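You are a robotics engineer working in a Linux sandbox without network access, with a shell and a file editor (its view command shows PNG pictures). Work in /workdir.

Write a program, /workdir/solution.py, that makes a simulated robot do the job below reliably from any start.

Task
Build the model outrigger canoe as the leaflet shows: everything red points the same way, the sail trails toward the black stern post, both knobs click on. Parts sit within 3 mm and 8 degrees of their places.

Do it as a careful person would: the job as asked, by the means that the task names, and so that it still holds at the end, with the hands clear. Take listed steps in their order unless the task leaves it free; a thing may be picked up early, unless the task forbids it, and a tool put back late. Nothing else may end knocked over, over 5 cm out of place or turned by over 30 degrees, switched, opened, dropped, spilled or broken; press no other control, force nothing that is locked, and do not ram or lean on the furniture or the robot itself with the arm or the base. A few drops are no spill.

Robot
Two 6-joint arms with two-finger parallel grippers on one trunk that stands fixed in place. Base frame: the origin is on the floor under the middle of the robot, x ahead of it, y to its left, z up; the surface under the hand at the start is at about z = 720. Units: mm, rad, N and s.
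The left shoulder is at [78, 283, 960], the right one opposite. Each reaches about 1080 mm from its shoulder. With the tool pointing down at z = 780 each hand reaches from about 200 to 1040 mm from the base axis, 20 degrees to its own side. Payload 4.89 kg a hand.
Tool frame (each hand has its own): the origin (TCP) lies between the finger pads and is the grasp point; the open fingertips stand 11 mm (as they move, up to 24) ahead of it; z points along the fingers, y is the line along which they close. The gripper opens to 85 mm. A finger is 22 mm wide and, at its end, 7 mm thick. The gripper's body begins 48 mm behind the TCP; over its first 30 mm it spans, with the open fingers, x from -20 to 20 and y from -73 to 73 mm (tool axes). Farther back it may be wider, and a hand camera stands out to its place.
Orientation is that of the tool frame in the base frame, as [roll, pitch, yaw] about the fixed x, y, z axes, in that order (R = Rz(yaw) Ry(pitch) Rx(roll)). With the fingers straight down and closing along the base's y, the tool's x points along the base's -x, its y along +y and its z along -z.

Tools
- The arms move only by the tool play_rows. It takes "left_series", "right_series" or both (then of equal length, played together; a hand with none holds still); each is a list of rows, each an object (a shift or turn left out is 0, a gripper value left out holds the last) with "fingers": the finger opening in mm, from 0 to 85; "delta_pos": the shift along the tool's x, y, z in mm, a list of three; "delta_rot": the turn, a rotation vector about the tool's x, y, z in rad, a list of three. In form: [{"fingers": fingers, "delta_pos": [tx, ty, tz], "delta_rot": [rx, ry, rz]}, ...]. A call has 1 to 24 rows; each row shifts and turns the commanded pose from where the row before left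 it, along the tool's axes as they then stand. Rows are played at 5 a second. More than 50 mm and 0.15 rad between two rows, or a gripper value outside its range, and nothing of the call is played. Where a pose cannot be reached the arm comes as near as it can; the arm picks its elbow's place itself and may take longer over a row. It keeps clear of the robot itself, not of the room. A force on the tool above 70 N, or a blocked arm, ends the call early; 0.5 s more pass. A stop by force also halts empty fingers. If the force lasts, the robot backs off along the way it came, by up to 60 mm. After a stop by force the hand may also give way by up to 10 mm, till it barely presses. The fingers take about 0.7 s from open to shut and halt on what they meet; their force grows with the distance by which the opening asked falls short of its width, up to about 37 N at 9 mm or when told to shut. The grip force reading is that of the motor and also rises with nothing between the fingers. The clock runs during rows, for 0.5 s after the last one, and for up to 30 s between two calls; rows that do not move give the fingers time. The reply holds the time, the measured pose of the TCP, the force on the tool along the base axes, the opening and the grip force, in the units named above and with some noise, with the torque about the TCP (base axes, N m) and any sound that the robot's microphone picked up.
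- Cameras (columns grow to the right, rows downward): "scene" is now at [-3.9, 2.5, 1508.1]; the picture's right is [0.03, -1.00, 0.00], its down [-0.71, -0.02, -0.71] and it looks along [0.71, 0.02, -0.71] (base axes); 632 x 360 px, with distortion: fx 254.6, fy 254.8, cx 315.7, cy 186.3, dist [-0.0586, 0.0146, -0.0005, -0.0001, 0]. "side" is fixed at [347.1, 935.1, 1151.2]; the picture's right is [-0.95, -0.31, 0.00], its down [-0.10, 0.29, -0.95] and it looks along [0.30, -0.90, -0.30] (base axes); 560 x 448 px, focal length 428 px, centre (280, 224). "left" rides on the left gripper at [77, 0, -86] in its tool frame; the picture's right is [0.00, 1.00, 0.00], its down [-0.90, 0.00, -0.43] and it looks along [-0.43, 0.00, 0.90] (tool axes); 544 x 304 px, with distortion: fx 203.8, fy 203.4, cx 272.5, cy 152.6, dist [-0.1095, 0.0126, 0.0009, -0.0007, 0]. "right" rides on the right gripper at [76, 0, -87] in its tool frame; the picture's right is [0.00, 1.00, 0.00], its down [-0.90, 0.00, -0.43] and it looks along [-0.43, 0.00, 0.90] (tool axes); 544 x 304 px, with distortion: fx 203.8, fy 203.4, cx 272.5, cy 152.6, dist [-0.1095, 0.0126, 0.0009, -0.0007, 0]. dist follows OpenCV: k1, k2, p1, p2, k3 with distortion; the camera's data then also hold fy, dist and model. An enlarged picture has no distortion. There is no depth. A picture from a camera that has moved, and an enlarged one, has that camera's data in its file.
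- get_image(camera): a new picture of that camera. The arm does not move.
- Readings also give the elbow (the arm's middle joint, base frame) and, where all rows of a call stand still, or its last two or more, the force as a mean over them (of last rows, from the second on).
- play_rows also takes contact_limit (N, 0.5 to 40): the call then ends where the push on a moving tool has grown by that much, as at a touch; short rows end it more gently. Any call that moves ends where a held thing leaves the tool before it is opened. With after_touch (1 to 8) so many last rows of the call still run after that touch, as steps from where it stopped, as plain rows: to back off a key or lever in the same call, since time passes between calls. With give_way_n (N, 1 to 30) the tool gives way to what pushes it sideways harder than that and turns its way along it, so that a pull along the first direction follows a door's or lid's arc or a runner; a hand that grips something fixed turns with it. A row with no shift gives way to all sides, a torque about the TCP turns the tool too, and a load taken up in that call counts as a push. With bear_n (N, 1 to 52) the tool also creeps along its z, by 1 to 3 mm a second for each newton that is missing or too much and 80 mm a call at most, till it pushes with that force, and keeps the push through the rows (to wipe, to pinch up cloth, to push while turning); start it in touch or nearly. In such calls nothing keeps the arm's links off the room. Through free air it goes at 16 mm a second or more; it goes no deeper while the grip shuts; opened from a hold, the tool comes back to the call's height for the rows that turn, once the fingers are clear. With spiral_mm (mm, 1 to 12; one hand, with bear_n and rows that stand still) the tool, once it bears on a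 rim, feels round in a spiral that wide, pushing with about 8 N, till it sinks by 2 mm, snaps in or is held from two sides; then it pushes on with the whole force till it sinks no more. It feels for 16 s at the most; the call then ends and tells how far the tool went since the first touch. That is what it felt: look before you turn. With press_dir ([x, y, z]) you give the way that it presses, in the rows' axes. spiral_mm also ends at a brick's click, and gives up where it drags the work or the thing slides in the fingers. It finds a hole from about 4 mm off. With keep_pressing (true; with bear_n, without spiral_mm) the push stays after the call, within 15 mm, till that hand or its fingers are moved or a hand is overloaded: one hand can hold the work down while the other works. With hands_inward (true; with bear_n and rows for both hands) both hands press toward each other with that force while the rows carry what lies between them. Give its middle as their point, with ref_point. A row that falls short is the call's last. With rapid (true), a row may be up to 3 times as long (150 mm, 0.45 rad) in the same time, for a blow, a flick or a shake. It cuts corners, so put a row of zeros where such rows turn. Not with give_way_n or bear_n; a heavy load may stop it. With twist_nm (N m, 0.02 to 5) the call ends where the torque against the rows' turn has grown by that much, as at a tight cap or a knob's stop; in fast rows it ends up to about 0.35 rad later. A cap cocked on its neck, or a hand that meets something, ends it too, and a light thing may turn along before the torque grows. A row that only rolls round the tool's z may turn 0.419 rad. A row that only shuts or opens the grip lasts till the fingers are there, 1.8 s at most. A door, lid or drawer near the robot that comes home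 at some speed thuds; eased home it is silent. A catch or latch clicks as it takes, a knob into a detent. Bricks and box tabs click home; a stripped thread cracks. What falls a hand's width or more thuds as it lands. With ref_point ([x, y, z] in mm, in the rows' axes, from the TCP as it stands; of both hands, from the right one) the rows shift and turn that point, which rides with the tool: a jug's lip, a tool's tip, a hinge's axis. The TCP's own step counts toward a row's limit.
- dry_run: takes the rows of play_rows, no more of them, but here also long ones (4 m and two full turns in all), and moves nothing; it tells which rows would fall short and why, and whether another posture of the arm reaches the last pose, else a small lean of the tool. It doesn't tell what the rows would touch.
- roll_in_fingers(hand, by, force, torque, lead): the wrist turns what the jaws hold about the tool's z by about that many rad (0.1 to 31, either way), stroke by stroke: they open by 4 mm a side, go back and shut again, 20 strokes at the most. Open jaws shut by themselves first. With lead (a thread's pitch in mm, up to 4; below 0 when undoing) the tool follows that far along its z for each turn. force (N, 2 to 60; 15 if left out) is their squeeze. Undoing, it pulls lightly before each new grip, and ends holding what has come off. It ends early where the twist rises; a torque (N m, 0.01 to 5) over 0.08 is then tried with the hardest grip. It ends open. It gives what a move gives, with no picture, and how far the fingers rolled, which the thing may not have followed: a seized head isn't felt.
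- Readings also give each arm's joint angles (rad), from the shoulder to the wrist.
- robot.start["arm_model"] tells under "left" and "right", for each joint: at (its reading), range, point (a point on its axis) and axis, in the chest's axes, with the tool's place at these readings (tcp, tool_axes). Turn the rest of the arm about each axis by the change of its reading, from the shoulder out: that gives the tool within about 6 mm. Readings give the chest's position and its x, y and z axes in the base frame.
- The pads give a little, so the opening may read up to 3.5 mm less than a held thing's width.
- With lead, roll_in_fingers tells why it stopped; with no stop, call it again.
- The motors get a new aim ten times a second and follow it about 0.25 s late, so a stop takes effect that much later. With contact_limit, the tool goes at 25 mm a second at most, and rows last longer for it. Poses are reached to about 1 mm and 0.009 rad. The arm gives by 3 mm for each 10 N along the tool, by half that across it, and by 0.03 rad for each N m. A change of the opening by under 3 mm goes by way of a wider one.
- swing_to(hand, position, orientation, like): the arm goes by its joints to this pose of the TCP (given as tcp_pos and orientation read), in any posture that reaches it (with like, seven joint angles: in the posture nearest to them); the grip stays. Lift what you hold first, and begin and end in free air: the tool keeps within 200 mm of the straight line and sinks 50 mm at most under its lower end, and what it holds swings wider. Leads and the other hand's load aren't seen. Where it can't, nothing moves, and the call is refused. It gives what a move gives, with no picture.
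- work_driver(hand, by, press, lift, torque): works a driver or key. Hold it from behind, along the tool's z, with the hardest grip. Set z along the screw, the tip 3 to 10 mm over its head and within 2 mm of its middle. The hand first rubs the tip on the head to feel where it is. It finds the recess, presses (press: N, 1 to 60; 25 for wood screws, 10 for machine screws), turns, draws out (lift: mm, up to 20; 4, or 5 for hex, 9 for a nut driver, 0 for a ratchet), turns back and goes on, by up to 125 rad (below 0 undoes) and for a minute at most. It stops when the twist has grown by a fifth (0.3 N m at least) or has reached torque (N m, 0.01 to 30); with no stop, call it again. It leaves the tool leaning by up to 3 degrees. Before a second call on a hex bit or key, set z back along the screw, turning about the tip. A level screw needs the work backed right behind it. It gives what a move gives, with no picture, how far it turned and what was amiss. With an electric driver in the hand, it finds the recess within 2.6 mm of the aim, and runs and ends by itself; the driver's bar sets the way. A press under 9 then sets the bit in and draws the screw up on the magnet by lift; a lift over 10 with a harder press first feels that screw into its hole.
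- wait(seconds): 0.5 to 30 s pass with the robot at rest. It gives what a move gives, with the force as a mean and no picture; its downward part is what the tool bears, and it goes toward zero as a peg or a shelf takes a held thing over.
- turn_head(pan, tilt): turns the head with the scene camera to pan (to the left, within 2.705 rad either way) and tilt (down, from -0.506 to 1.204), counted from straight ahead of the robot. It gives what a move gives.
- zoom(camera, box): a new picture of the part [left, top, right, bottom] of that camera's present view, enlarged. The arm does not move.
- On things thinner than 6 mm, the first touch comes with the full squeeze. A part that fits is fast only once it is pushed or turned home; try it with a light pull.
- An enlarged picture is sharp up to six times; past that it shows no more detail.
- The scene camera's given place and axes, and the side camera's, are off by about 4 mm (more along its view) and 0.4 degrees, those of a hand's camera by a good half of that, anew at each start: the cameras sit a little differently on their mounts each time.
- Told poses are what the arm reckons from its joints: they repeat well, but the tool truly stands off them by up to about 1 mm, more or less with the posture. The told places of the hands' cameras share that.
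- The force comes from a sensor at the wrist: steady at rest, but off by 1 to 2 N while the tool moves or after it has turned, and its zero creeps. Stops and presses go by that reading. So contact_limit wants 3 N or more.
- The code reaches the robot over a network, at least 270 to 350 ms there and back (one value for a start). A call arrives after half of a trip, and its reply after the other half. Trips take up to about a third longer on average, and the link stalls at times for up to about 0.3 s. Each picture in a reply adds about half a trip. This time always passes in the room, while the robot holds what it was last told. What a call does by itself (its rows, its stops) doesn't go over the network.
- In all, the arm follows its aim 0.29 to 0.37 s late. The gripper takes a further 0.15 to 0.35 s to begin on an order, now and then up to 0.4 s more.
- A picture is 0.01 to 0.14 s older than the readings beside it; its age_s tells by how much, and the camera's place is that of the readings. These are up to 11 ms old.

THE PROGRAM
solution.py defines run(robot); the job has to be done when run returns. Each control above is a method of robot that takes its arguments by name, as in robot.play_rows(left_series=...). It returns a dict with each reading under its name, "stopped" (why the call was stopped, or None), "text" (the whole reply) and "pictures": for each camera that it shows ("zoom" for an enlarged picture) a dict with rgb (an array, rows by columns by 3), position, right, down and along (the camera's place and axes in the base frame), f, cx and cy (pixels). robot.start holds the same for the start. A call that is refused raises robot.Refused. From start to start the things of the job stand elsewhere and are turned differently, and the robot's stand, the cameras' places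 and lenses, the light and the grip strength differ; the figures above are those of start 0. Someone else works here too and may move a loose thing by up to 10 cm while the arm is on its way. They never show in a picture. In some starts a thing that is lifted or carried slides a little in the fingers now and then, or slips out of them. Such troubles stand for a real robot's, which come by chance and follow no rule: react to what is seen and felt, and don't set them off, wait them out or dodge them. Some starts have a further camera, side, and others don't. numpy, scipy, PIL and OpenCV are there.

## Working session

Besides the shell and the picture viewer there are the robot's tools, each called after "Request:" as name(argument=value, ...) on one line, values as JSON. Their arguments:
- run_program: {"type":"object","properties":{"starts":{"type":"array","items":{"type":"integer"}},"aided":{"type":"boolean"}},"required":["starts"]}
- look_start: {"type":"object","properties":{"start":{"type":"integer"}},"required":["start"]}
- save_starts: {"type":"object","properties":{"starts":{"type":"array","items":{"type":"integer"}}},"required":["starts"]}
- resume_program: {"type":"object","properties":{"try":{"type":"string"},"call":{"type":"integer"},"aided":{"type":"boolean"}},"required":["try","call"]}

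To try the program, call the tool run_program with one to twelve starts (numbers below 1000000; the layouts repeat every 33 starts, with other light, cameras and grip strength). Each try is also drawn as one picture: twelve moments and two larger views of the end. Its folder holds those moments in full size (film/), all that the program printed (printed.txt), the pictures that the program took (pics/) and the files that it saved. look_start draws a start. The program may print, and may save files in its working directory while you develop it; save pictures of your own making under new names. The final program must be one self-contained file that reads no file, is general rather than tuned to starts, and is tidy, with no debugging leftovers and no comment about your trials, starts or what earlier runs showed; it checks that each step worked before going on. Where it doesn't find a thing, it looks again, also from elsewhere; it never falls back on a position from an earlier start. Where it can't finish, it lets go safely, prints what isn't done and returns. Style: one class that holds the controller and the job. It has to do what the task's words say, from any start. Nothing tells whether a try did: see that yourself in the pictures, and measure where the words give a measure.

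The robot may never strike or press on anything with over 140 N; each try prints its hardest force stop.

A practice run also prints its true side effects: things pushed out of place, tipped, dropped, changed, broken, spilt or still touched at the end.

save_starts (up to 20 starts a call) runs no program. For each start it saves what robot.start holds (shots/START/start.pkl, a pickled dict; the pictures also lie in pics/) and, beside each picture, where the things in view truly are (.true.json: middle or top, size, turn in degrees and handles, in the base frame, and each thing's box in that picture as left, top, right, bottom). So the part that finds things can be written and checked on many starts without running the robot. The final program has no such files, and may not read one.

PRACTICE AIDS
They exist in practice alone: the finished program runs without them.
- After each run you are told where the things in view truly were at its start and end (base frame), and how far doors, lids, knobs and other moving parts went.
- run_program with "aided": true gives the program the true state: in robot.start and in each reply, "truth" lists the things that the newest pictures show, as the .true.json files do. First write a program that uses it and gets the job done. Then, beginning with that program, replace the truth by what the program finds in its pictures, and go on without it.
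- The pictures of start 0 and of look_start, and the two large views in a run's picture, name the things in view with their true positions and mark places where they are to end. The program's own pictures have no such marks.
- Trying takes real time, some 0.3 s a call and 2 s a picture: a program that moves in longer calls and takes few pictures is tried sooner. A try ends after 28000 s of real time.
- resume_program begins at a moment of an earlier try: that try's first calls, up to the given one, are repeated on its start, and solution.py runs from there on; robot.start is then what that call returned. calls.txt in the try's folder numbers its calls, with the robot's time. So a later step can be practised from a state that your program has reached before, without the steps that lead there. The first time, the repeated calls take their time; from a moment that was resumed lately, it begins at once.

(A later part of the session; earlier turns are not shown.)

```bash
cd /workdir && wc -l src/*.py dev/*.py && cat src/00_head.py
```

```text
   506 src/00_head.py
   184 src/10_robot.py
   165 src/20_vision.py
   395 src/21_find.py
    98 src/22_examine.py
   588 src/30_job.py
    47 dev/base0.py
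     7 dev/build.py
    11 dev/clue.py
    14 dev/conf.py
    39 dev/cover.py
    43 dev/cover2.py
    15 dev/cover3.py
   113 dev/dbg.py
    30 dev/drops.py
    10 dev/ed.py
    10 dev/exam.py
    92 dev/geo.py
    16 dev/held.py
    37 dev/kin0.py
    11 dev/lay.py
    19 dev/mont.py
   100 dev/off.py
    16 dev/ov.py
    14 dev/pecks.py
    32 dev/plan_test.py
    26 dev/rect.py
    37 dev/replay.py
    24 dev/rests.py
     8 dev/sails.py
    20 dev/sails2.py
     8 dev/see.py
    43 dev/t_drop.py
    26 dev/t_fine.py
    18 dev/t_job.py
     9 dev/t_res.py
    20 dev/t_slip.py
    13 dev/t_survey.py
    28 dev/tune.py
     9 dev/tx.py
    25 dev/why.py
  2926 total
"""Builds the model outrigger canoe with two arms, in the order of the leaflet.

Colour proposes where the parts lie; fitting the edges of their shapes to the pictures confirms
and measures them. A planner picks grips that reach and keep clear of everything seen, and sets
a part down or hands it over where one grip will not do. Each part is measured in the fingers,
lined up over its pegs or hole, lowered by feel and looked at afterwards.

Units are mm, rad and N. A pose is a 4 x 4 matrix, in the base frame unless said otherwise.
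"""

from functools import lru_cache
from itertools import combinations_with_replacement, product
from types import SimpleNamespace

import cv2
import numpy as np
from numpy.linalg import inv, norm
from scipy import ndimage
from scipy.sparse.csgraph import dijkstra
from scipy.spatial import ConvexHull
from scipy.spatial.distance import cdist
from scipy.spatial.transform import Rotation

X, Y, Z = np.eye(3)
SIDE = {"left": 1, "right": -1}
OTHER = {"left": "right", "right": "left"}


# ---------------------------------------------------------------- geometry

def unit(vector):
    return vector / np.maximum(norm(vector, axis=-1, keepdims=True), 1e-9)


def frame(shift=(0, 0, 0), turn=(0, 0, 0)):
    pose = np.eye(4)
    pose[:3, :3] = cv2.Rodrigues(np.array(turn, float))[0]
    pose[:3, 3] = shift
    return pose


def axes_frame(origin, y, z):
    """The pose with this z axis whose y axis comes nearest to y."""
    pose = frame(origin)
    x = unit(np.cross(y, z))
    pose[:3, :3] = np.c_[x, np.cross(unit(z), x), unit(z)]
    return pose


def apply(pose, points):
    return np.asarray(points, float) @ pose[:3, :3].T + pose[:3, 3]


def turn_of(pose):
    return Rotation.from_matrix(pose[:3, :3]).as_rotvec()


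def spins(count):
    return [frame(turn=Z * 2 * np.pi * k / count) for k in range(count)]


def ring(centre, radius):
    return np.array([centre + radius * spin[:3, 0] for spin in spins(12)])


def solid(colour, points):
    """A convex piece of a shape, with its face planes and its edges."""
    points = np.array(points, float)
    hull = ConvexHull(points)
    planes, face = np.unique(hull.equations.round(5), axis=0, return_inverse=True)
    face = face.ravel()
    links = np.array([(corners[k - 1], corners[k - 2], face[i], face[near[k]])
                      for i, (corners, near) in enumerate(zip(hull.simplices, hull.neighbors))
                      for k in range(3) if face[i] < face[near[k]]])
    bend = (planes[links[:, 2], :3] * planes[links[:, 3], :3]).sum(1)
    return SimpleNamespace(colour=colour, points=points[hull.vertices], planes=planes,
                           edges=points[links[:, :2]], faces=links[:, 2:], sharp=bend < 0.55,
                           low=points.min(0), high=points.max(0))


def box(colour, xs, ys, zs):
    return solid(colour, list(product(xs, ys, zs)))


def rounded_box(colour, middle, halves, radius):
    corner = np.array(halves) - radius + radius * unit(np.array(list(product((0.0, 1.0), repeat=3))))
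    return solid(colour, np.concatenate([middle + corner * signs for signs in product((1, -1), repeat=3)]))


def plate(colour, outline, ys):
    return solid(colour, [(x, y, z) for x, z in outline for y in ys])


def lathe(colour, profile, x=0, y=0):
    angles = np.arange(20) * np.pi / 10
    return solid(colour, [(x + r * np.cos(a), y + r * np.sin(a), z)
                          for r, z in profile for a in angles])


def peg(x, y, z, radius, height):
    shoulder = z + height - np.sign(height) * 0.6 * radius
    return lathe(PALE, [(radius, z), (radius, shoulder), (0.68 * radius, z + height)], x, y)


def hole(x, y, zs, radius):
    return lathe(BLACK, [(radius, zs[0] - 0.03), (radius, zs[1] + 0.03)], x, y)


def recess(xs, ys, z):
    return box(BLACK, xs, ys, (z - 3, z + 0.03))


def boat(colour, deck, stations):
    """A hull, the same fore and aft, from (x, half beam, keel height) at its stations."""
    return solid(colour, [(fore * x, side * beam * share, keel + (deck - keel) * level)
                          for x, beam, keel in stations for fore in (1, -1) for side in (1, -1)
                          for share, level in ((1, 1), (0.97, 0.5), (0.7, 0))])


def spar(start, end, radius):
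    across = np.cross(unit(np.array([end[0] - start[0], 0.0, end[1] - start[1]])), Y)
    return solid(BROWN, [np.array([x, 0, z]) + radius * (across * np.cos(a) + Y * np.sin(a))
                         for x, z in (start, end) for a in np.arange(12) * np.pi / 6])


def tenon(colour):
    return solid(colour, [*product((-8, 8), (-3, 3), (0, -10.6)),
                          *product((-6.9, 6.9), (-1.9, 1.9), [-12])])


def corners_of(shape):
    return np.concatenate([piece.points for piece in shape])


def middle_of(shape):
    corners = corners_of(shape)
    return (corners.min(0) + corners.max(0)) / 2


def fingertip(width):
    """How far the fingertips stand ahead of the TCP at this opening."""
    return np.sqrt(57.5 ** 2 - (width / 2 - 5.6) ** 2) - 33.0


@lru_cache(maxsize=None)
def finger_shape(width):
    """The two pads, followed by a generous outline of the links that carry them."""
    tip, half = fingertip(width), width / 2
    arc = [(side * (6 + 5 * np.cos(a)), tip - 5 + 5 * np.sin(a))
           for a in np.linspace(0, np.pi / 2, 6) for side in (1, -1)]
    outline = arc + [(11, tip - 37), (-11, tip - 37)]
    shape = [plate(PAD, outline, (side * (half + 0.1), side * (half + 6.7))) for side in (1, -1)]
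    for side in (1, -1):
        links = [(half, tip - 36), (half + 33, tip - 42), (72, -80), (4, -80), (half, tip - 50)]
        shape += [box(UNSEEN, (-8, 8), (side * (half + 6), side * (half + 16)), (tip - 40, tip - 14)),
                  solid(UNSEEN, [(x, side * y, z) for y, z in links for x in (-21, 21)])]
    return shape + [box(UNSEEN, (-21, 21), (-40, 40), (-80, -47)),
                    box(UNSEEN, (-42, 42), (-42, 42), (-300, -80))]


# ---------------------------------------------------------------- the kit

TABLE, PALE, RED, BROWN, DARK, BLACK, PAD, PAPER, UNSEEN = range(9)
# Lightness, yellowness and redness of each of these, counted from the table's.
TINT = np.array([(0, 0, 0), (0.2, 0.38, 0.13), (-0.7, 0.6, 1.4), (-1.2, 0.5, 0.55), (-1.3, -0.12, 0.1),
                 (-2.4, -0.1, 0), (-1.6, -0.15, 0), (0.1, -0.1, 0), (0, 0, 0)])
# How far a pale, red, brown or dark pixel (rows) speaks for a surface of these colours (columns).
LOOKS_LIKE = np.array([(1, 0, 0.2, 0), (0.2, 1, 0.7, 0), (0.3, 0.7, 1, 0), (0, 0, 0, 1)])

# The canoe's frame: x toward the bow, y away from the float, z up from the table.
DECK, CHOCK, FLOAT_Y, BOOM_X, SLOT_X, MAST_X, SEAT_X = 68, 24, -115, 70, 150, 26, -26
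MAST_FOOT, MAST_LENGTH, SAIL_FOOT = 44, 105, 117
HULL = [
    boat(BROWN, DECK, [(0, 26, 21), (60, 25.1, 21), (120, 19.9, 23), (164, 11.1, 33), (190, 3.5, 50)]),
    box(DARK, (-125, 125), (-145, 45), (0, 12)),
    solid(RED, [(x, y, z) for x, y in ((125.5, -16), (125.5, 16), (137.5, 0)) for z in (DECK - 1, DECK + 0.1)]),
    recess((-59, 11), (-19, 19), DECK), recess((41, 59), (-19, 19), DECK),
    hole(MAST_X, 0, (DECK - 3, DECK), 5.25),
    *[piece for end in (1, -1) for piece in (
        recess((end * 83, end * 121), (-12, 12), DECK),
        recess((end * SLOT_X - 8.3, end * SLOT_X + 8.3), (-3.3, 3.3), DECK),
        box(DARK, (end * BOOM_X - 8, end * BOOM_X + 8), (FLOAT_Y - 11, FLOAT_Y + 11), (9, CHOCK)),
        peg(end * BOOM_X, 0, DECK, 3, 21), peg(end * BOOM_X, FLOAT_Y, CHOCK, 3, 8),
        peg(SEAT_X, end * 22.5, DECK, 2, 11))]]
BLOCK = [box(DARK, (-65, 65), (-135, 135), (0, 22)), recess((-38.5, -21.5), (-8.6, -1.4), 22),
         hole(-35, -110, (19, 22), 3.7), hole(35, -110, (19, 22), 3.7),
         hole(0, -60, (19, 22), 5.6), peg(40, 110, 22, 4.6, 30)]
IN_BLOCK = [("mast", frame((0, -60, 5))), ("stern post", frame((30, 50, 22))),
            ("sail", frame((40, 110, 22), Y * -0.035)), ("prow board", frame((-30, -5, 22))),
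            ("strut", frame((-35, -110, 33))), ("strut", frame((35, -110, 33)))]
LEAN = frame(turn=X * -0.474)
LEAFLET = [plate(PAPER, [(-210, 0), (210, 0), (210, 2), (-210, 2)], (3, 193)),
           *[solid(colour, apply(LEAN, list(product(*spans)))) for colour, *spans in (
               (PAPER, (-210, 210), (0, 3), (0, 297)), (BLACK, (92, 164), (-0.1, 2), (14, 76)),
               *[(DARK, (-201, 201), (-0.1, 2), (z - 0.5, z + 0.5)) for z in (9, 94, 179, 264)],
               *[(DARK, (x - 0.5, x + 0.5), (-0.1, 2), (94, 264)) for x in (-201, -100, 0, 100, 201)])]]
RACK = [box(BLACK, (-55, 55), (-110, 110), (0, 24))]
FIXTURES = {"hull": HULL, "block": BLOCK, "leaflet": LEAFLET, "rack": RACK}
CLEAR_FIT = {"hull": 0.4, "block": 0.5, "leaflet": 0.35, "rack": 0.6}
BESIDE = {"block": ((-410, -210), (-240, 120)), "leaflet": ((-120, 90), (130, 180)),
          "rack": ((440, -130), (610, 40))}
WORK_AREA = np.array([(-478, -430), (560, 352)])
# Room that is left to the railing behind the table and to the kit that the rack belongs to.
KEEP_OUT = {"hull": [box(UNSEEN, (-900, 1400), (385, 600), (0, 450))],
            "rack": [box(UNSEEN, (-50, 170), (-105, 105), (0, 75)),
                     box(UNSEEN, (85, 180), (-140, 140), (0, 30)),
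                     box(UNSEEN, (175, 800), (-140, 440), (0, 210)),
                     box(UNSEEN, (80, 800), (150, 440), (0, 270))]}

SAIL_CURVE = [(-8, 24), (-44, 34), (-74, 70), (-86, 122), (-81, 178), (-65, 228)]
SHAPES = {
    "float": [boat(PALE, 22, [(0, 12.6, 0), (40, 12.2, 0), (80, 10, 0), (110, 6.2, 3), (135, 2, 11)]),
              solid(RED, [(x, y, z) for x, y in ((85, -8.8), (85, 8.8), (130, 0)) for z in (21, 22.1)]),
              hole(-90, 0, (0, 22), 3.25), hole(50, 0, (0, 22), 3.25)],
    "strut": [lathe(BROWN, [(7.15, -11), (7.15, 11)]),
              peg(0, 0, 10, 3, 13), peg(0, 0, -10, 3, -13)],
    "boom": [box(PALE, (-7, 7), (-77.5, 77.5), (-5, 5)),
             *[piece for end in (1, -1) for piece in (
                 box(BROWN, (-7.1, 7.1), (end * 35.8, end * 44.8), (-5.1, 5.1)),
                 hole(0, end * 57.5, (-5, 5), 3.4))]],
    "knob": [lathe(BROWN, [(9.5, 0), (9.5, 14.5), (8, 15.8), (2, 17)]), hole(0, 0, (0, 3), 3.3)],
    "seat": [box(PALE, (-15, 15), (-31, 31), (-4.5, 4.5)),
             hole(0, -22.5, (-4.5, 4.5), 2.6), hole(0, 22.5, (-4.5, 4.5), 2.6)],
    "stern post": [plate(BLACK, [(-30, 0), (12.5, 0), (14, 10), (-12, 30), (-36, 30)], (-5.3, 5.3)),
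                   plate(BLACK, [(-36, 30), (-12, 30), (-26, 75), (-40, 75)], (-4.8, 4.8)),
                   rounded_box(BLACK, (-33, 0, 80), (11, 7, 6), 3), tenon(PALE)],
    "prow board": [plate(RED, [(-14, 0), (36, 0), (62, 14), (62, 18), (-14, 13)], (-6, 6)),
                   lathe(RED, [(5.2, 12), (5.7, 16), (4.8, 22)]),
                   lathe(RED, [(4.8, 22), (6.3, 27), (6.3, 31), (5, 33)]), tenon(PALE)],
    "mast": [lathe(PALE, [(3.8, 0), (5.1, 2.3), (5.1, 102.7), (3.8, 105)])],
    "sail": [lathe(BROWN, [(9, 0), (9, 33), (6.5, 38.5)]), spar((0, 38), (0, 210), 3.3),
             *[spar(a, b, 2.2) for a, b in zip(SAIL_CURVE, SAIL_CURVE[1:])],
             plate(PALE, [(0, 41), *SAIL_CURVE[1:5], (0, 200)], (-0.5, 0.5))],
}


def kind_of(name, count, same, rests, floor, depth, holds):
    """A kind of part.

    same: the turns that leave it as it is; rests: the turns in which it can lie on a table;
    floor: the height on it that fingers must stay above when it is in place; depth: how far it
    slides home; holds: (closing axis, width, middle, half sizes, demerit) of faces to grip.
    """
    shape, resting = SHAPES[name], []
    for turn in rests:
        pose = frame(turn=turn) @ frame(-middle_of(shape))
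        resting.append(frame(-Z * apply(pose, corners_of(shape))[:, 2].min()) @ pose)
    return SimpleNamespace(name=name, count=count, shape=shape, same=np.array(same), rests=resting,
                           usual=1 if name in ("float", "boom", "seat", "knob") else 2,
                           floor=floor, depth=depth, holds=holds)


def sighting(kind, pose, belief=0.7, plain=False):
    """A part that is thought to lie at a pose; unless that is plain, it is examined before it is gripped."""
    return SimpleNamespace(kind=kind, pose=pose, belief=belief, plain=plain)


def centre_of(part):
    return apply(part.pose, middle_of(part.kind.shape))


LEVEL, QUARTER, HALF = np.zeros(3), np.pi / 2, np.pi
EITHER_END = [spin @ frame(turn=turn) for turn in (LEVEL, X * HALF) for spin in spins(24)]
SQUARE_TURNS = np.array([frame(turn=turn) @ spin for spin in spins(4) for turn in (
    LEVEL, X * HALF, X * QUARTER, X * -QUARTER, Y * QUARTER, Y * -QUARTER)])
KINDS = {kind.name: kind for kind in (
    kind_of("float", 1, spins(1), [LEVEL, X * 1.5, X * -1.5, X * HALF], 0, 8,
            [(Y, width, (x, 0, 16), (11, 6), demerit) for x, width, demerit in (
                (-10, 25, 0), (-50, 24, 0.7), (40, 24, 0.7), (-85, 20, 2.5), (85, 20, 2.5),
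                (-112, 14, 4.5), (112, 14, 4.5))]
            + [(Z, 22, (-10, 0, 11), (11, 8), 0.5)]),
    kind_of("strut", 2, EITHER_END, [LEVEL, Y * QUARTER], -11, 12,
            [(Y, 15, (0, 0, 0), (2, 10), 0), (Z, 46, (0, 0, 0), (2, 2), 2)]),
    kind_of("boom", 2, spins(2), [LEVEL, Y * QUARTER], -5, 21,
            [(X, 14, (0, y, 0), (11, 5), abs(y) / 40) for y in (0, -24, 24, -60, 60)]
            + [(Z, 10, (0, 0, 0), (7, 11), 0.5)]),
    kind_of("knob", 2, spins(24), [LEVEL, Y * QUARTER, X * HALF], 0, 11,
            [(Y, 19, (0, 0, 7), (2, 6.5), 0), (Z, 17, (0, 0, 8.5), (5, 5), 2)]),
    kind_of("seat", 1, spins(2), [LEVEL, Y * QUARTER], -4.5, 11,
            [(X, 30, (0, y, 0), (11, 4.5), abs(y) / 20) for y in (0, -19, 19)]
            + [(Y, 62, (0, 0, 0), (11, 4.5), 0.3), (Z, 9, (0, 0, 0), (15, 11), 1)]),
    kind_of("stern post", 1, spins(1), [X * QUARTER, X * -QUARTER], 0, 12,
            [(Y, 14, (-33, 0, 80), (10, 5), 0.2), (Y, 12, (-10, 0, 12), (14, 10), 0),
             (X, 22, (-33, 0, 80), (6, 5), 1)]),
    kind_of("prow board", 1, spins(1), [X * QUARTER, X * -QUARTER, Y * 0.39, (3.12, 0, -0.4)], 0, 12,
            [(Y, 12, (20, 0, 8), (11, 7), 0.3), (Y, 12.5, (-3, 0, 7), (10, 6), 0),
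             (Z, 17, (28, 0, 8), (10, 6), 1.2), (X, 76, (24, 0, 12), (6, 6), 4),
             (X, 12.5, (0, 0, 29), (2, 3), 6)]),
    kind_of("mast", 1, [frame(Z * 52.5) @ turn @ frame(Z * -52.5) for turn in EITHER_END],
            [Y * QUARTER], 40, DECK - MAST_FOOT,
            [(Y, 10, (0, 0, 90), (2, 12), 0), (Y, 10, (0, 0, 55), (2, 12), 0.5)]),
    kind_of("sail", 1, spins(1), [X * 1.6, X * -1.6], 0, MAST_FOOT + MAST_LENGTH - SAIL_FOOT,
            [(unit(Y + X * aslant), 18, (0, 0, 18), (4, 14), abs(aslant) / 5)
             for aslant in np.tan(np.radians((0, -30, 30, -60, 60)))]
            + [(unit(Y + X * aslant), 6.6, (0, 0, z), (2, 10), 2.5 + z / 100 + abs(aslant))
               for z, aslant in ((70, 0), (135, 0), (199, 0), (199, -0.45), (199, 0.45))]
            + [(X, 18, (0, 0, 6), (7, 10), 1)]))}

STEPS = [("float", (20, FLOAT_Y, CHOCK)),
         *[("strut", (x, FLOAT_Y, DECK - 11)) for x in (BOOM_X, -BOOM_X)],
         *[("boom", (x, FLOAT_Y / 2, DECK + 5)) for x in (-BOOM_X, BOOM_X)],
         *[("knob", (x, 0, DECK + 10)) for x in (-BOOM_X, BOOM_X)],
         ("seat", (SEAT_X, 0, DECK + 4.5)),
         ("prow board", (SLOT_X, 0, DECK)), ("stern post", (-SLOT_X, 0, DECK)),
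         ("mast", (MAST_X, 0, MAST_FOOT)), ("sail", (MAST_X, 0, SAIL_FOOT))]
# For each step, the earlier steps whose parts carry its own.
CARRIERS = {1: [0], 2: [0], 3: [0, 2], 4: [0, 1], 5: [0, 2, 3], 6: [0, 1, 4], 11: [10]}
SNAP = 5.3      # how far a knob stands proud until it clicks on
# Once let go, the sail leans aft as far as the play of its socket and of the mast allows.
SAG = frame((-2.6, 0, 0), Y * -0.087)


# ---------------------------------------------------------------- the arms

UPPER_ARM, FOREARM, WRIST_ASIDE, WRIST_AHEAD, TOOL_LENGTH = 425, 392, 134, 100, 242
JOINT_LOW = np.array([-1.5, -0.35, 0.2, 0.6, 0.3, -2.98])
JOINT_HIGH = np.array([1.3, 1.85, 2.7, 4.6, 2.84, 2.98])
JOINT_COST = np.array([2.2, 2.2, 1.5, 1, 1, 0.8])
ROOMY = 14      # a gap that counts as wide
BACK_OFF = 40   # how far a hand stands back from a grip, along its fingers
LIFT = 45       # how far a part is lifted before it is carried
HOVER = 30      # how far above its pegs or hole it arrives
SURE = 0.5      # the belief above which a sighting counts as sure
SQUEEZE = 14    # how much narrower than a part the fingers are told to shut
TRIES = 6       # how often a step is begun before it is given up
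DETOUR = 7      # how awkward it is to change grips, or to turn a part by gripping it


def arm_root(hand):
    return np.array([60.0, 420 * SIDE[hand], 960])


def arm_frames(hand, joints):
    """The tool poses for rows of joint angles, and balls (centres, radii) around the links."""
    side = SIDE[hand]
    pan, lift, elbow, pitch, lean, roll = np.atleast_2d(joints).T[:, :, None]
    out = X * np.cos(pan) - Y * side * np.sin(pan)
    across = np.cross(Z, out)
    root = arm_root(hand) + 0 * out
    bend = root + UPPER_ARM * (out * np.sin(lift) + Z * np.cos(lift))
    cuff = bend + FOREARM * (out * np.sin(lift + elbow) + Z * np.cos(lift + elbow))
    ahead = out * np.cos(lift + elbow - pitch) - Z * np.sin(lift + elbow - pitch)
    aside = -side * across * WRIST_ASIDE
    wrist = cuff + aside + WRIST_AHEAD * ahead
    z = np.cross(across, ahead) * np.sin(lean) - side * across * np.cos(lean)
    x = side * np.cross(z, ahead) * np.sin(roll) - ahead * np.cos(roll)
    tools = np.tile(np.eye(4), (len(z), 1, 1))
    tools[:, :3] = np.stack([x, np.cross(z, x), z, wrist + TOOL_LENGTH * z], 2)
    links = [(root + aside, bend + aside, 6, 80), (bend + aside, bend, 3, 80), (bend, cuff, 10, 60),
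             (cuff - 0.15 * aside, cuff + aside, 5, 56), (cuff + aside - 20 * ahead, wrist, 4, 55),
             (wrist - 20 * z, wrist + 85 * z, 4, 53)]
    centres = np.concatenate([np.linspace(a, b, count, axis=1) for a, b, count, _ in links], 1)
    return tools, centres, np.concatenate([[radius] * count for _, _, count, radius in links])


def joints_for(hand, tools):
    """The elbow-up joint angles for tool poses, and whether they lie within the joints' range."""
    side, tools = SIDE[hand], np.reshape(tools, (-1, 4, 4))
    x, z = tools[:, :3, 0], tools[:, :3, 2]
    wrist = tools[:, :3, 3] - TOOL_LENGTH * z - arm_root(hand)
    heading = np.arctan2(wrist[:, 1], wrist[:, 0]) + side * np.arcsin(
        WRIST_ASIDE / np.maximum(norm(wrist[:, :2], axis=1), WRIST_ASIDE))
    out = np.c_[np.cos(heading), np.sin(heading), 0 * heading]
    across = np.cross(Z, out)
    ahead = unit(np.cross(z, across))
    cuff = wrist - WRIST_AHEAD * ahead
    far, high = (cuff * out).sum(1), cuff[:, 2]
    elbow = np.arccos(np.clip((far ** 2 + high ** 2 - UPPER_ARM ** 2 - FOREARM ** 2)
                              / (2 * UPPER_ARM * FOREARM), -1, 1))
    lift = np.arctan2(far, high) - np.arctan2(FOREARM * np.sin(elbow), UPPER_ARM + FOREARM * np.cos(elbow))
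    joints = np.c_[-side * heading, lift, elbow,
                   lift + elbow + np.arctan2(ahead[:, 2], (ahead * out).sum(1)),
                   np.arccos(np.clip(-side * (z * across).sum(1), -1, 1)),
                   np.arctan2(side * (x * np.cross(z, ahead)).sum(1), -(x * ahead).sum(1))]
    return joints, ((joints > JOINT_LOW) & (joints < JOINT_HIGH)).all(1)


@lru_cache(maxsize=None)
def hand_balls(width):
    """Balls (x, y, z, radius) around the gripper and its camera, with a margin, in the tool frame."""
    tip, half = fingertip(width), width / 2
    finger = [(x, half + y, tip - 0.5, 1.5) for x in (-10.5, 10.5) for y in (0.5, 6.3)]
    finger += [(x, half + 3.4, tip - back, 4.6) for x in (-7.6, 0, 7.6) for back in (3.6, 10, 17, 24, 32)]
    finger += [(0, half + 8, tip - back, 9) for back in (23, 33)]
    finger += [(x, half + y, tip - back, 12) for x in (-6, 6) for y, back in ((11, 45), (24, 51))]
    finger += [(x, (half + 21) / 2, (tip - 122) / 2, 13) for x in (-12, 12)]
    finger += [(0, half / 2 + 41, tip - 68, 16), (0, 58, -64 - half / 2, 17)]
    body = [(0, y, -68, 25) for y in (-18, 0, 18)]
    body += [(0, 0, -105, 47), (0, 0, -135, 49), (-45, 0, -100, 28), (55, 0, -112, 15), (82, 0, -98, 27)]
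    return np.r_[finger, np.array(finger) * (1, -1, 1, 1), body]


@lru_cache(maxsize=None)
def part_balls(name):
    """Balls (x, y, z, radius) that cover a part."""
    balls = []
    for piece in SHAPES[name]:
        counts = np.ceil((piece.high - piece.low) / 15).astype(int)
        cell = (piece.high - piece.low) / counts
        centres = piece.low + (np.array(list(np.ndindex(*counts))) + 0.5) * cell
        outside = (centres @ piece.planes[:, :3].T + piece.planes[:, 3]).max(1)
        balls += [(*centre, norm(cell) / 2) for centre in centres[outside < norm(cell) / 2]]
    return np.array(balls)


@lru_cache(maxsize=None)
def marks_of(name):
    """Points just under a part's surface, counted from its middle, and their colours."""
    random, shape = np.random.default_rng(0), SHAPES[name]
    points, colours = [], []
    for piece in shape:
        if piece.colour != BLACK or shape[0].colour == BLACK:
            inner = random.dirichlet(np.full(len(piece.points), 1.5 / len(piece.points)), 200) @ piece.points
            points += list(inner - np.clip(inner - piece.points.mean(0), -0.8, 0.8))
            colours += [piece.colour] * len(inner)
    points, chosen = np.array(points), [len(points) - 1]
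    while len(chosen) < 48:
        chosen.append(cdist(points, points[chosen]).min(1).argmax())
    return points[chosen] - middle_of(shape), np.array(colours)[chosen]


def carried(tools, balls):
    """Where tool-frame balls are at each of these tool poses."""
    return balls[:, :3] @ tools[:, :3, :3].transpose(0, 2, 1) + tools[:, None, :3, 3]


def gap_to_bodies(centres, radii, bodies, gaps):
    """Narrows each gap to the distance between its set of balls and the (shape, pose) bodies."""
    gaps, count = np.minimum(gaps, ROOMY), centres.shape[1]
    live = np.flatnonzero(gaps > -ROOMY)
    points, radii, owner = centres[live].reshape(-1, 3), np.tile(radii, len(live)), np.repeat(live, count)
    for shape, pose in bodies:
        corners, near = apply(pose, corners_of(shape)), np.arange(len(points))
        for axis in (2, 1, 0):
            low, high = corners[:, axis].min(), corners[:, axis].max()
            near = near[abs(points[near, axis] - (low + high) / 2) < (high - low) / 2 + radii[near] + ROOMY]
        if not len(near):
            continue
        local = apply(inv(pose), points[near])
        for piece in shape:
            rough = norm(local - np.clip(local, piece.low, piece.high), axis=1)
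            close = np.flatnonzero(rough - radii[near] < gaps[owner[near]])
            exact = (local[close] @ piece.planes[:, :3].T + piece.planes[:, 3]).max(1)
            np.minimum.at(gaps, owner[near[close]], np.maximum(rough[close], exact) - radii[near[close]])
    return gaps


def gap_to_balls(centres, radii, others, other_radii):
    gaps = (cdist(centres.reshape(-1, 3), others) - other_radii).min(1)
    return (gaps.reshape(centres.shape[:2]) - radii).min(1)


def headings(kind, pose, count):
    """Turns about the vertical in which to try a part; one will do for an upright round one."""
    return np.arange(1 if len(kind.same) > 2 and abs(pose[2, 2]) > 0.9 else count) * 2 * np.pi / count


def clears(name, grips, widths):
    """Whether the open hand can move in to each of these grips without touching the part."""
    free = np.ones(len(grips), bool)
    for width, back in product(set(widths), (0, 12, 25)):
        rows, balls = widths == width, hand_balls(opening_for(width))
        free[rows] &= gap_to_bodies(carried(grips[rows] @ frame(-Z * back), balls), balls[:, 3],
                                    [(SHAPES[name], np.eye(4))], np.ones(rows.sum())) > 0
    return free


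def opening_for(width):
    return min(float(width) + 10, 85.0)


@lru_cache(maxsize=None)
def grips_of(name):
    """Ways to grip a part: tool poses in its frame, widths, demerits, and which are square-on.

    For each direction of approach, the pads are placed to cover the most of the faces while
    they keep above one or two of the surfaces that the part may lie or be mounted on.
    """
    kind, grips = KINDS[name], {}
    floors = np.array([rest[2] for rest in kind.rests] + [(0, 0, 1, -kind.floor)])
    shifts = np.array(list(product(np.arange(-12, 12.1, 1.5), np.arange(-6, 14.1, 0.5))))
    for number, (axis, width, middle, (half_a, half_b), demerit) in enumerate(kind.holds):
        a, b = (X, Y) if axis[2] else (np.cross(Z, axis), Z)
        face = np.array([u * half_a * a + v * half_b * b for u, v in product(np.linspace(-1, 1, 9), repeat=2)])
        options = []
        for degrees in range(0, 360, 10):
            ahead = a * np.sin(np.radians(degrees)) - b * np.cos(np.radians(degrees))
            aside = np.cross(axis, ahead)
            behind = shifts[:, 1:] - face @ ahead
            inside = np.clip(np.minimum(11 - abs(face @ aside - shifts[:, :1]), behind) / 2 + 0.5, 0, 1)
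            cover = (inside * np.clip((22 - behind) / 4, -1, 1)).mean(1) - shifts ** 2 @ (0.003, 0.0002)
            tips = middle + shifts[:, :1] * aside + shifts[:, 1:] * ahead
            sweep = 11 * abs(floors[:, :3] @ aside) + (opening_for(width) / 2 + 7) * abs(floors[:, :3] @ axis)
            above = (tips @ floors[:, :3].T + floors[:, 3] - sweep > 1.7) & (floors[:, :3] @ ahead < -0.1)
            above = np.c_[above, np.full(len(tips), degrees % 90 == 0)]
            for i, j in combinations_with_replacement(range(above.shape[1]), 2):
                allowed = cover * (above[:, i] & above[:, j])
                options.append((allowed.max(), degrees, allowed.argmax(), tips[allowed.argmax()], ahead))
        for (cover, degrees, index, tip, ahead), flip in product(options, (1, -1)):
            if cover > 0.14:
                pose = axes_frame(tip - fingertip(width) * ahead, flip * axis, ahead)
                grips[number, degrees, index, flip] = (
                    pose, width, demerit + 4 * (1 - cover) ** 2, degrees % 30 == 0)
    poses, widths, demerits, plain = map(np.array, zip(*grips.values()))
    free = clears(name, poses, widths)
    return SimpleNamespace(poses=poses[free], widths=widths[free], demerits=demerits[free], plain=plain[free])
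```

```bash
cd /workdir && cat src/10_robot.py src/20_vision.py
```

```text
class CanoeBuilder:
    """Controls the robot and does the job. A step that goes wrong raises RuntimeError."""

    def __init__(self, robot):
        self.robot, self.state = robot, robot.start
        self.random = np.random.default_rng(0)
        self.lenses = dict(robot.start["pictures"])
        self.aim = {hand: self.tool(hand) for hand in SIDE}
        self.mount = {hand: inv(self.tool(hand)) @ self.told_pose(self.lenses[hand]) for hand in SIDE}
        self.trim = np.eye(4)   # how the head's camera stands off its told place
        self.table = 720.0
        self.heard = ""
        self.fixtures = {}      # name: pose
        self.loose = []         # sightings of the parts that lie about
        self.trail = []         # where parts were taken hold of during the present try
        self.upset = {}         # name of a kind that had a mishap: where a part may have fallen
        self.built = {}         # number of the step: part
        self.tries = [0] * len(STEPS)
        self.held = None        # hand, kind, grip (the tool's pose in the part's frame), width

    # ------------------------------------------------------------ moving

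    def tool(self, hand):
        turn = Rotation.from_euler("xyz", self.state[hand + "_orientation"])
        return frame(self.state[hand + "_tcp_pos"], turn.as_rotvec())

    def joints(self, hand):
        return np.delete(self.state[hand + "_joint angles"], 2)

    def opening(self, hand):
        return float(self.state[hand + "_grip_width"])

    def play(self, hand, rows, **options):
        """Plays rows; False if the robot stopped them."""
        for first in range(0, len(rows), 24):
            self.state = self.robot.play_rows(**{hand + "_series": rows[first:first + 24]}, **options)
            self.heard += str(self.state.get("heard", ""))
            if self.state["stopped"]:
                self.aim[hand] = self.tool(hand)
                return False
        return True

    def follow(self, hand, poses, **options):
        rows = []
        for pose in poses:
            step = inv(self.aim[hand]) @ pose
            rows.append({"delta_pos": step[:3, 3].tolist(), "delta_rot": turn_of(step).tolist()})
            self.aim[hand] = pose
        return self.play(hand, rows, **options)

    def line(self, start, goal, stride):
        step = inv(start) @ goal
        count = int(max(norm(step[:3, 3]) / stride, norm(turn_of(step)) / 0.14)) + 1
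        return [start @ frame(step[:3, 3] * share, turn_of(step) * share)
                for share in np.arange(1, count + 1) / count]

    def move(self, hand, poses):
        """Moves through free air, comes to rest, and corrects the aim by where the hand then stands.

        The arm rounds its poses, so only a part of a small miss is put down to the aim.
        """
        if not self.follow(hand, poses + poses[-1:]):
            raise RuntimeError(f"the {hand} hand was {self.state['stopped']}")
        goal, tool = poses[-1], self.tool(hand)
        shift, turn = (tool - goal)[:3, 3], turn_of(tool @ inv(goal))
        self.aim[hand] = frame(turn=turn - 0.75 * np.clip(turn, -0.006, 0.006)) @ goal
        self.aim[hand][:3, 3] = tool[:3, 3] - 0.7 * np.clip(shift, -0.6, 0.6)
        if norm(shift) > 6 or norm(turn) > 0.05:
            raise RuntimeError(f"the {hand} hand fell short")

    def glide(self, hand, goal, stride=15):
        self.move(hand, self.line(self.aim[hand], goal, stride))

    def feel(self, hand, goal, stride, limit):
        """Moves straight until something pushes back; tells whether it did."""
        way = unit(goal[:3, 3] - self.aim[hand][:3, 3])
        if self.follow(hand, self.line(self.aim[hand], goal, stride), contact_limit=limit):
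            return False
        if "row's line" in self.state["stopped"]:
            self.aim[hand] = frame(way * (way @ (self.tool(hand) - goal)[:3, 3])) @ goal
        return True

    def set_fingers(self, hand, width):
        self.play(hand, [{"fingers": float(width)}, {}])

    def bodies(self, without=None):
        parts = [part for part in (*self.loose, *self.built.values()) if part is not without]
        return ([(FIXTURES[name], pose) for name, pose in self.fixtures.items() if name != without]
                + [(part.kind.shape, part.pose) for part in parts])

    def keep_out(self):
        return [(KEEP_OUT[name], pose) for name, pose in self.fixtures.items() if name in KEEP_OUT]

    def arm_balls(self, hand, joints, balls):
        tools, centres, radii = arm_frames(hand, joints)
        return np.concatenate([centres, carried(tools, balls)], 1), np.r_[radii, balls[:, 3]]

    def load_balls(self, hand):
        """Balls around the gripper as it is now and around what it holds."""
        balls = hand_balls(round(self.opening(hand)))
        if self.held and self.held.hand == hand:
            load = part_balls(self.held.kind.name)
            return np.r_[balls, np.c_[apply(inv(self.held.grip), load[:, :3]), load[:, 3]]]
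        return balls

    def room(self, hand, joints, balls, without=None):
        """The gap between the arm, in each of these postures, and the things on the table."""
        centres, radii = self.arm_balls(hand, joints, balls)
        over_table = (centres[..., 2] - radii).min(1) - self.table - 36
        return gap_to_bodies(centres, radii, self.bodies(without) + self.keep_out(), over_table)

    def find_path(self, hand, goal):
        """Postures that lead from the present one to the goal without touching anything."""
        start, balls = joints_for(hand, self.aim[hand])[0][0], self.load_balls(hand)
        other, other_radii = self.arm_balls(OTHER[hand], self.joints(OTHER[hand]), self.load_balls(OTHER[hand]))

        def gaps(joints):
            apart = gap_to_balls(*self.arm_balls(hand, joints, balls), other[0], other_radii)
            return np.minimum(self.room(hand, joints, balls), apart - 10)

        ends = np.array([start, goal])
        end_gaps = gaps(ends)

        def free(joints):
            away = cdist(joints * JOINT_COST, ends * JOINT_COST)
            return gaps(joints) > np.minimum((end_gaps + 30 * away).min(1), ROOMY) - 1.5

        def between(a, b):
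            return np.linspace(a, b, int(norm((b - a) * JOINT_COST) / 0.04) + 2)

        if free(between(start, goal)).all():
            return ends
        for scatter, count in ((0.25, 40), (0.5, 80), (0.9, 120)):
            share = np.clip(self.random.uniform(-0.6, 1.6, (count, 1)), 0, 1)
            nodes = start + share * (goal - start) + (
                self.random.normal(size=(count, 6)) * self.random.uniform(0, scatter, (count, 1)) / JOINT_COST)
            nodes[:, 1] -= self.random.uniform(0, 0.2 + scatter / 2, count)
            nodes = np.clip(nodes, JOINT_LOW, JOINT_HIGH)
            nodes = np.r_[ends, nodes[free(nodes)]]
            lengths, cleared = cdist(nodes * JOINT_COST, nodes * JOINT_COST) + 0.1, set()
            for _ in range(150):
                previous = dijkstra(lengths, indices=1, return_predecessors=True)[1]
                path = [0]
                while previous[path[-1]] >= 0:
                    path.append(previous[path[-1]])
                if len(path) == 1:
                    break
                for a, b in zip(path, path[1:]):
                    if (a, b) not in cleared and not free(between(nodes[a], nodes[b])).all():
                        lengths[a, b] = lengths[b, a] = np.inf
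                        break
                    cleared.add((a, b))
                else:
                    return nodes[path]
        raise RuntimeError(f"no free way for the {hand} arm")

    def travel(self, hand, goal):
        """Takes the hand to a pose by a free way and lets it come to rest."""
        joints, reachable = joints_for(hand, goal)
        if not reachable[0]:
            raise RuntimeError(f"the {hand} arm does not reach")
        path, poses = self.find_path(hand, joints[0]), [self.aim[hand]]
        for a, b in zip(path, path[1:]):
            fine = np.linspace(0, 1, 60)
            tools = arm_frames(hand, a + fine[:, None] * (b - a))[0]
            turns = Rotation.from_matrix(tools[:, :3, :3])
            effort = np.r_[0, np.cumsum(np.maximum(norm(np.diff(tools[:, :3, 3], axis=0), axis=1) / 44,
                                                   (turns[:-1].inv() * turns[1:]).magnitude() / 0.135))]
            pace = np.r_[0.4, np.ones(int(effort[-1] + 0.2)), 0.4]
            shares = np.interp(np.cumsum(pace) / pace.sum() * effort[-1], effort, fine)
            for pose in arm_frames(hand, a + shares[:, None] * (b - a))[0]:
                poses += self.line(poses[-1], pose, 49)
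        self.move(hand, poses[1:])

    def park(self, hand):
        """Takes the hand out to its side, clear of the work and of the head's view."""
        side = SIDE[hand]
        rest = axes_frame((500, 600 * side, self.table + 270), (-0.4 * side, 1, 0), -Z)
        if norm(self.aim[hand][:3, 3] - rest[:3, 3]) > 20:
            joints = joints_for(hand, rest)[0]
            joints[0, 5] = np.clip(self.joints(hand)[5], -2, 2)
            self.travel(hand, arm_frames(hand, joints)[0][0])

    # ------------------------------------------------------------ pictures

    @staticmethod
    def make_view(picture, pose, blinds):
        """A picture as lightness, yellowness and redness, with its camera and what hides it."""
        level = cv2.GaussianBlur(picture["rgb"].astype(np.float32), (0, 0), 0.7) / 255
        red, green, blue = cv2.split(np.log((level + 0.06) / (1.2 - level)))
        tint = cv2.merge([(red + green + blue) / 3, (red + green) / 2 - blue, red - green])
        return SimpleNamespace(level=level, tint=tint, pose=pose, f=picture["f"], votes=None, known=None,
                               centre=np.array([picture["cx"], picture["cy"]]) - 0.5,
                               size=np.array(tint.shape[1::-1]), blinds=blinds)

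    @staticmethod
    def project(view, points):
        local = (points - view.pose[:3, 3]) @ view.pose[:3, :3]
        return local[..., :2] / np.maximum(local[..., 2:], 1) * view.f + view.centre

    @staticmethod
    def rays(view, pixels):
        local = np.c_[(pixels - view.centre) / view.f, np.ones(len(pixels))]
        return unit(local @ view.pose[:3, :3].T)

    def in_picture(self, view, points):
        pixels = self.project(view, points)
        return ((pixels > 0) & (pixels < view.size - 1)).all(-1)

    def on_level(self, view, pixels, height):
        eye, rays = view.pose[:3, 3], self.rays(view, np.atleast_2d(pixels))
        return eye + rays * (height - eye[2]) / np.minimum(rays[:, 2:], -0.01)

    def trace(self, view, pixels, bodies):
        """Distance, colour and normal of what these pixels should show of (shape, pose) bodies."""
        rays = self.rays(view, pixels)
        depth, colour = np.full(len(rays), 1e5), np.full(len(rays), TABLE)
        normal = np.tile(Z, (len(rays), 1))
        for shape, pose in bodies:
            eye, local = apply(inv(pose), view.pose[:3, 3]), rays @ pose[:3, :3]
            for piece in shape:
                drawn = self.project(view, apply(pose, piece.points))
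                near = np.flatnonzero(((pixels > drawn.min(0)) & (pixels < drawn.max(0))).all(1))
                if not len(near):
                    continue
                slope = local[near] @ piece.planes[:, :3].T + 1e-12
                reach = -(piece.planes[:, :3] @ eye + piece.planes[:, 3] + 0.005) / slope
                entries = np.where(slope < 0, reach, 0)
                entry = entries.max(1)
                hit = (entry < np.where(slope > 0, reach, 1e9).min(1)) & (entry < depth[near])
                depth[near[hit]], colour[near[hit]] = entry[hit], piece.colour
                normal[near[hit]] = piece.planes[entries[hit].argmax(1), :3] @ pose[:3, :3].T
        return depth, colour, normal

    def outline(self, view, shape, pose, others):
        """Points along the shape's edges that this view should show, with the colours beside."""
        eye = np.r_[apply(inv(pose), view.pose[:3, 3]), 1]
        edges = []
        for piece in shape:
            first, second = (piece.planes @ eye > 0)[piece.faces].T
            edges.append(piece.edges[(first != second) | (first & piece.sharp)])
        edges = apply(pose, np.concatenate(edges))
        along = np.diff(self.project(view, edges), axis=1)[:, 0]
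        lengths = np.minimum(norm(along, axis=1), 1500) + 1e-6
        ends = np.cumsum(lengths)
        ticks = np.arange(0.5, ends[-1], np.clip(ends[-1] / 300, 1, 3))
        edge = np.searchsorted(ends, ticks)
        share = ((ends[edge] - ticks) / lengths[edge])[:, None]
        points = edges[edge, 0] * share + edges[edge, 1] * (1 - share)
        pixels = self.project(view, points)
        keep = np.flatnonzero(((pixels > 4) & (pixels < view.size - 5)).all(1))
        keep = keep[::len(keep) // 900 + 1]
        points, pixels, across = points[keep], pixels[keep], unit(along[edge[keep]][:, ::-1] * (1, -1))
        probes = np.concatenate([pixels, pixels - across, pixels + across])
        depth, colour, normal = (np.split(found, 3) for found in self.trace(
            view, probes, [(shape, pose), *others, *view.blinds]))
        crease = ((normal[1] * normal[2]).sum(1) < 0.6) | (abs(depth[1] - depth[2]) > 8)
        keep = ((depth[0] > norm(points - view.pose[:3, 3], axis=1) - 0.4)
                & ((colour[1] != colour[2]) | crease) & (colour[1] != UNSEEN) & (colour[2] != UNSEEN))
        return points[keep], pixels[keep], across[keep], colour[1][keep], colour[2][keep]

    def edge_evidence(self, view, shape, pose, others, pivot, reach):
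        """For each edge point: how it moves with the pose, and where across it edges are seen.

        The offsets run from -reach to reach pixels, in half pixels.
        """
        points, pixels, across, before, after = self.outline(view, shape, pose, others)
        if not len(points):
            return None
        offsets = np.arange(-2 * reach - 6, 2 * reach + 7) / 2
        line = pixels[:, None] + offsets[:, None] * across[:, None]
        sideways = 1.2 * across[:, None, ::-1] * (1, -1)

        def sample(image, shift):
            return cv2.remap(image, (line + shift).astype(np.float32), None, cv2.INTER_LINEAR,
                             borderMode=cv2.BORDER_REPLICATE)

        strips = [sample(view.level, shift) for shift in (-sideways, 0, sideways)]
        level = sum(strips) / 3
        slope = norm(ndimage.gaussian_filter1d(level, 1.2, axis=1, order=1), axis=2) * 2
        skew = norm(strips[2] - strips[0], axis=2) / 2.4
        left, mid, right = slope[:, 5:-7], slope[:, 6:-6], slope[:, 7:-5]
        strength = np.tanh(slope / (0.012 + 0.03 * level.mean(2))) * slope ** 2 / (
            slope ** 2 + 2 * skew ** 2 + 1e-9)
        tint = sample(view.tint, 0)
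        expected = (TINT[after] - TINT[before]) * (0.3, 1, 1)
        step = (tint[:, 10:-2] - tint[:, 2:-10]) * (0.3, 1, 1)
        agreement = np.einsum("nkc,nc->nk", step, expected) / (
            (expected ** 2).sum(1, keepdims=True) + 0.1)
        peaks = ((mid >= left) & (mid > right)) * strength[:, 6:-6] * np.clip(0.5 + 1.5 * agreement, 0, 1)
        places = offsets[6:-6] + np.clip((right - left) / (2 * mid - left - right + 1e-9), -1, 1) / 4
        arms = points - pivot[:3, 3]
        motions = [*pivot[:3, :3].T, *(np.cross(axis, arms) for axis in pivot[:3, :3].T)]
        lever = np.stack([((self.project(view, points + 1e-3 * motion) - pixels) * across).sum(1) * 1e3
                          for motion in motions], 1)
        return lever, peaks, places, np.where(before == after, 0.5, 1.0)

    def best_shift(self, lever, peaks, spread):
        """The change of pose, within about twice the spread, that lays most points on edges."""
        rows = np.arange(0, len(peaks), len(peaks) // 350 + 1)
        lever, peaks = lever[rows] * spread, peaks[rows]
        middle, index = peaks.shape[1] // 2, np.arange(len(rows))
        width = 2 * np.sqrt((lever ** 2).sum(1).mean())
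        leaders, scale = np.zeros((1, 6)), 1.2
        while scale == 1.2 or scale * width > 1.2:
            blur = max(scale * width / 7, 1.5)
            field = ndimage.gaussian_filter1d(
                ndimage.maximum_filter1d(peaks, 2 * int(blur) + 1, axis=1), blur / 1.5, axis=1)
            field[:, [0, -1]] = 0
            tries = leaders[self.random.integers(len(leaders), size=2500)]
            tries = np.r_[leaders, tries + scale * self.random.normal(size=tries.shape)]
            cells = np.clip(np.rint(2 * tries @ lever.T).astype(int) + middle, 0, 2 * middle)
            merit = field[index, cells].mean(1) - 0.004 * (tries ** 2).sum(1)
            leaders, scale = tries[np.argsort(-merit)[:12]], scale * 0.35
        return leaders[0] * spread

    def fit(self, views, shape, pose, spread, others=(), pivot=None):
        """Moves the pose until the shape's edges lie on those in the views.

        spread holds the pose's uncertainty along and about the pivot's axes. The result gives
        the pose, the share of the edge points that were found and how many were looked for.
        """
        spread = np.array(spread, float)
        pivot = frame(apply(pose, middle_of(shape))) if pivot is None else pivot
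        radius = norm(apply(pose, corners_of(shape)) - pivot[:3, 3], axis=1).mean()
        scale = max(view.f / norm(view.pose[:3, 3] - apply(pose, middle_of(shape))) for view in views)
        play = 2.5 * scale * np.hypot(spread[:3].max(), spread[3:].max() * radius)
        change, found = np.zeros(6), SimpleNamespace(pose=pose, support=0.0, count=0)
        for share in (1, 0.25, 0) if play > 16 else (1, 0):
            reach = int(np.clip(play * share, 4, 110))
            evidence = [self.edge_evidence(view, shape, found.pose, others, pivot @ frame(change[:3]), reach)
                        for view in views]
            if not any(evidence):
                return SimpleNamespace(pose=pose, support=0.0, count=0)
            lever, peaks, places, worth = map(np.concatenate, zip(*filter(None, evidence)))
            step = self.best_shift(lever, peaks, spread * share) if share else np.zeros(6)
            index = np.arange(len(lever))
            for slack in (1.6, 1.2, 1.0, 1.0):
                nearness = peaks * np.exp(-0.5 * ((places - (lever @ step)[:, None]) / slack) ** 2)
                nearest = nearness.argmax(1)
                trust = nearness[index, nearest] * worth * min(1, 15 / len(lever)) / (0.07 + (0.22 * scale) ** 2)
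                step = np.linalg.solve(lever.T * trust @ lever + np.diag(spread ** -2),
                                       lever.T * trust @ places[index, nearest] - change / spread ** 2)
            change += step
            found = SimpleNamespace(pose=pivot @ frame(change[:3], change[3:]) @ inv(pivot) @ pose,
                                    support=nearness.max(1).sum() / worth.sum(), count=len(lever))
        return found
```

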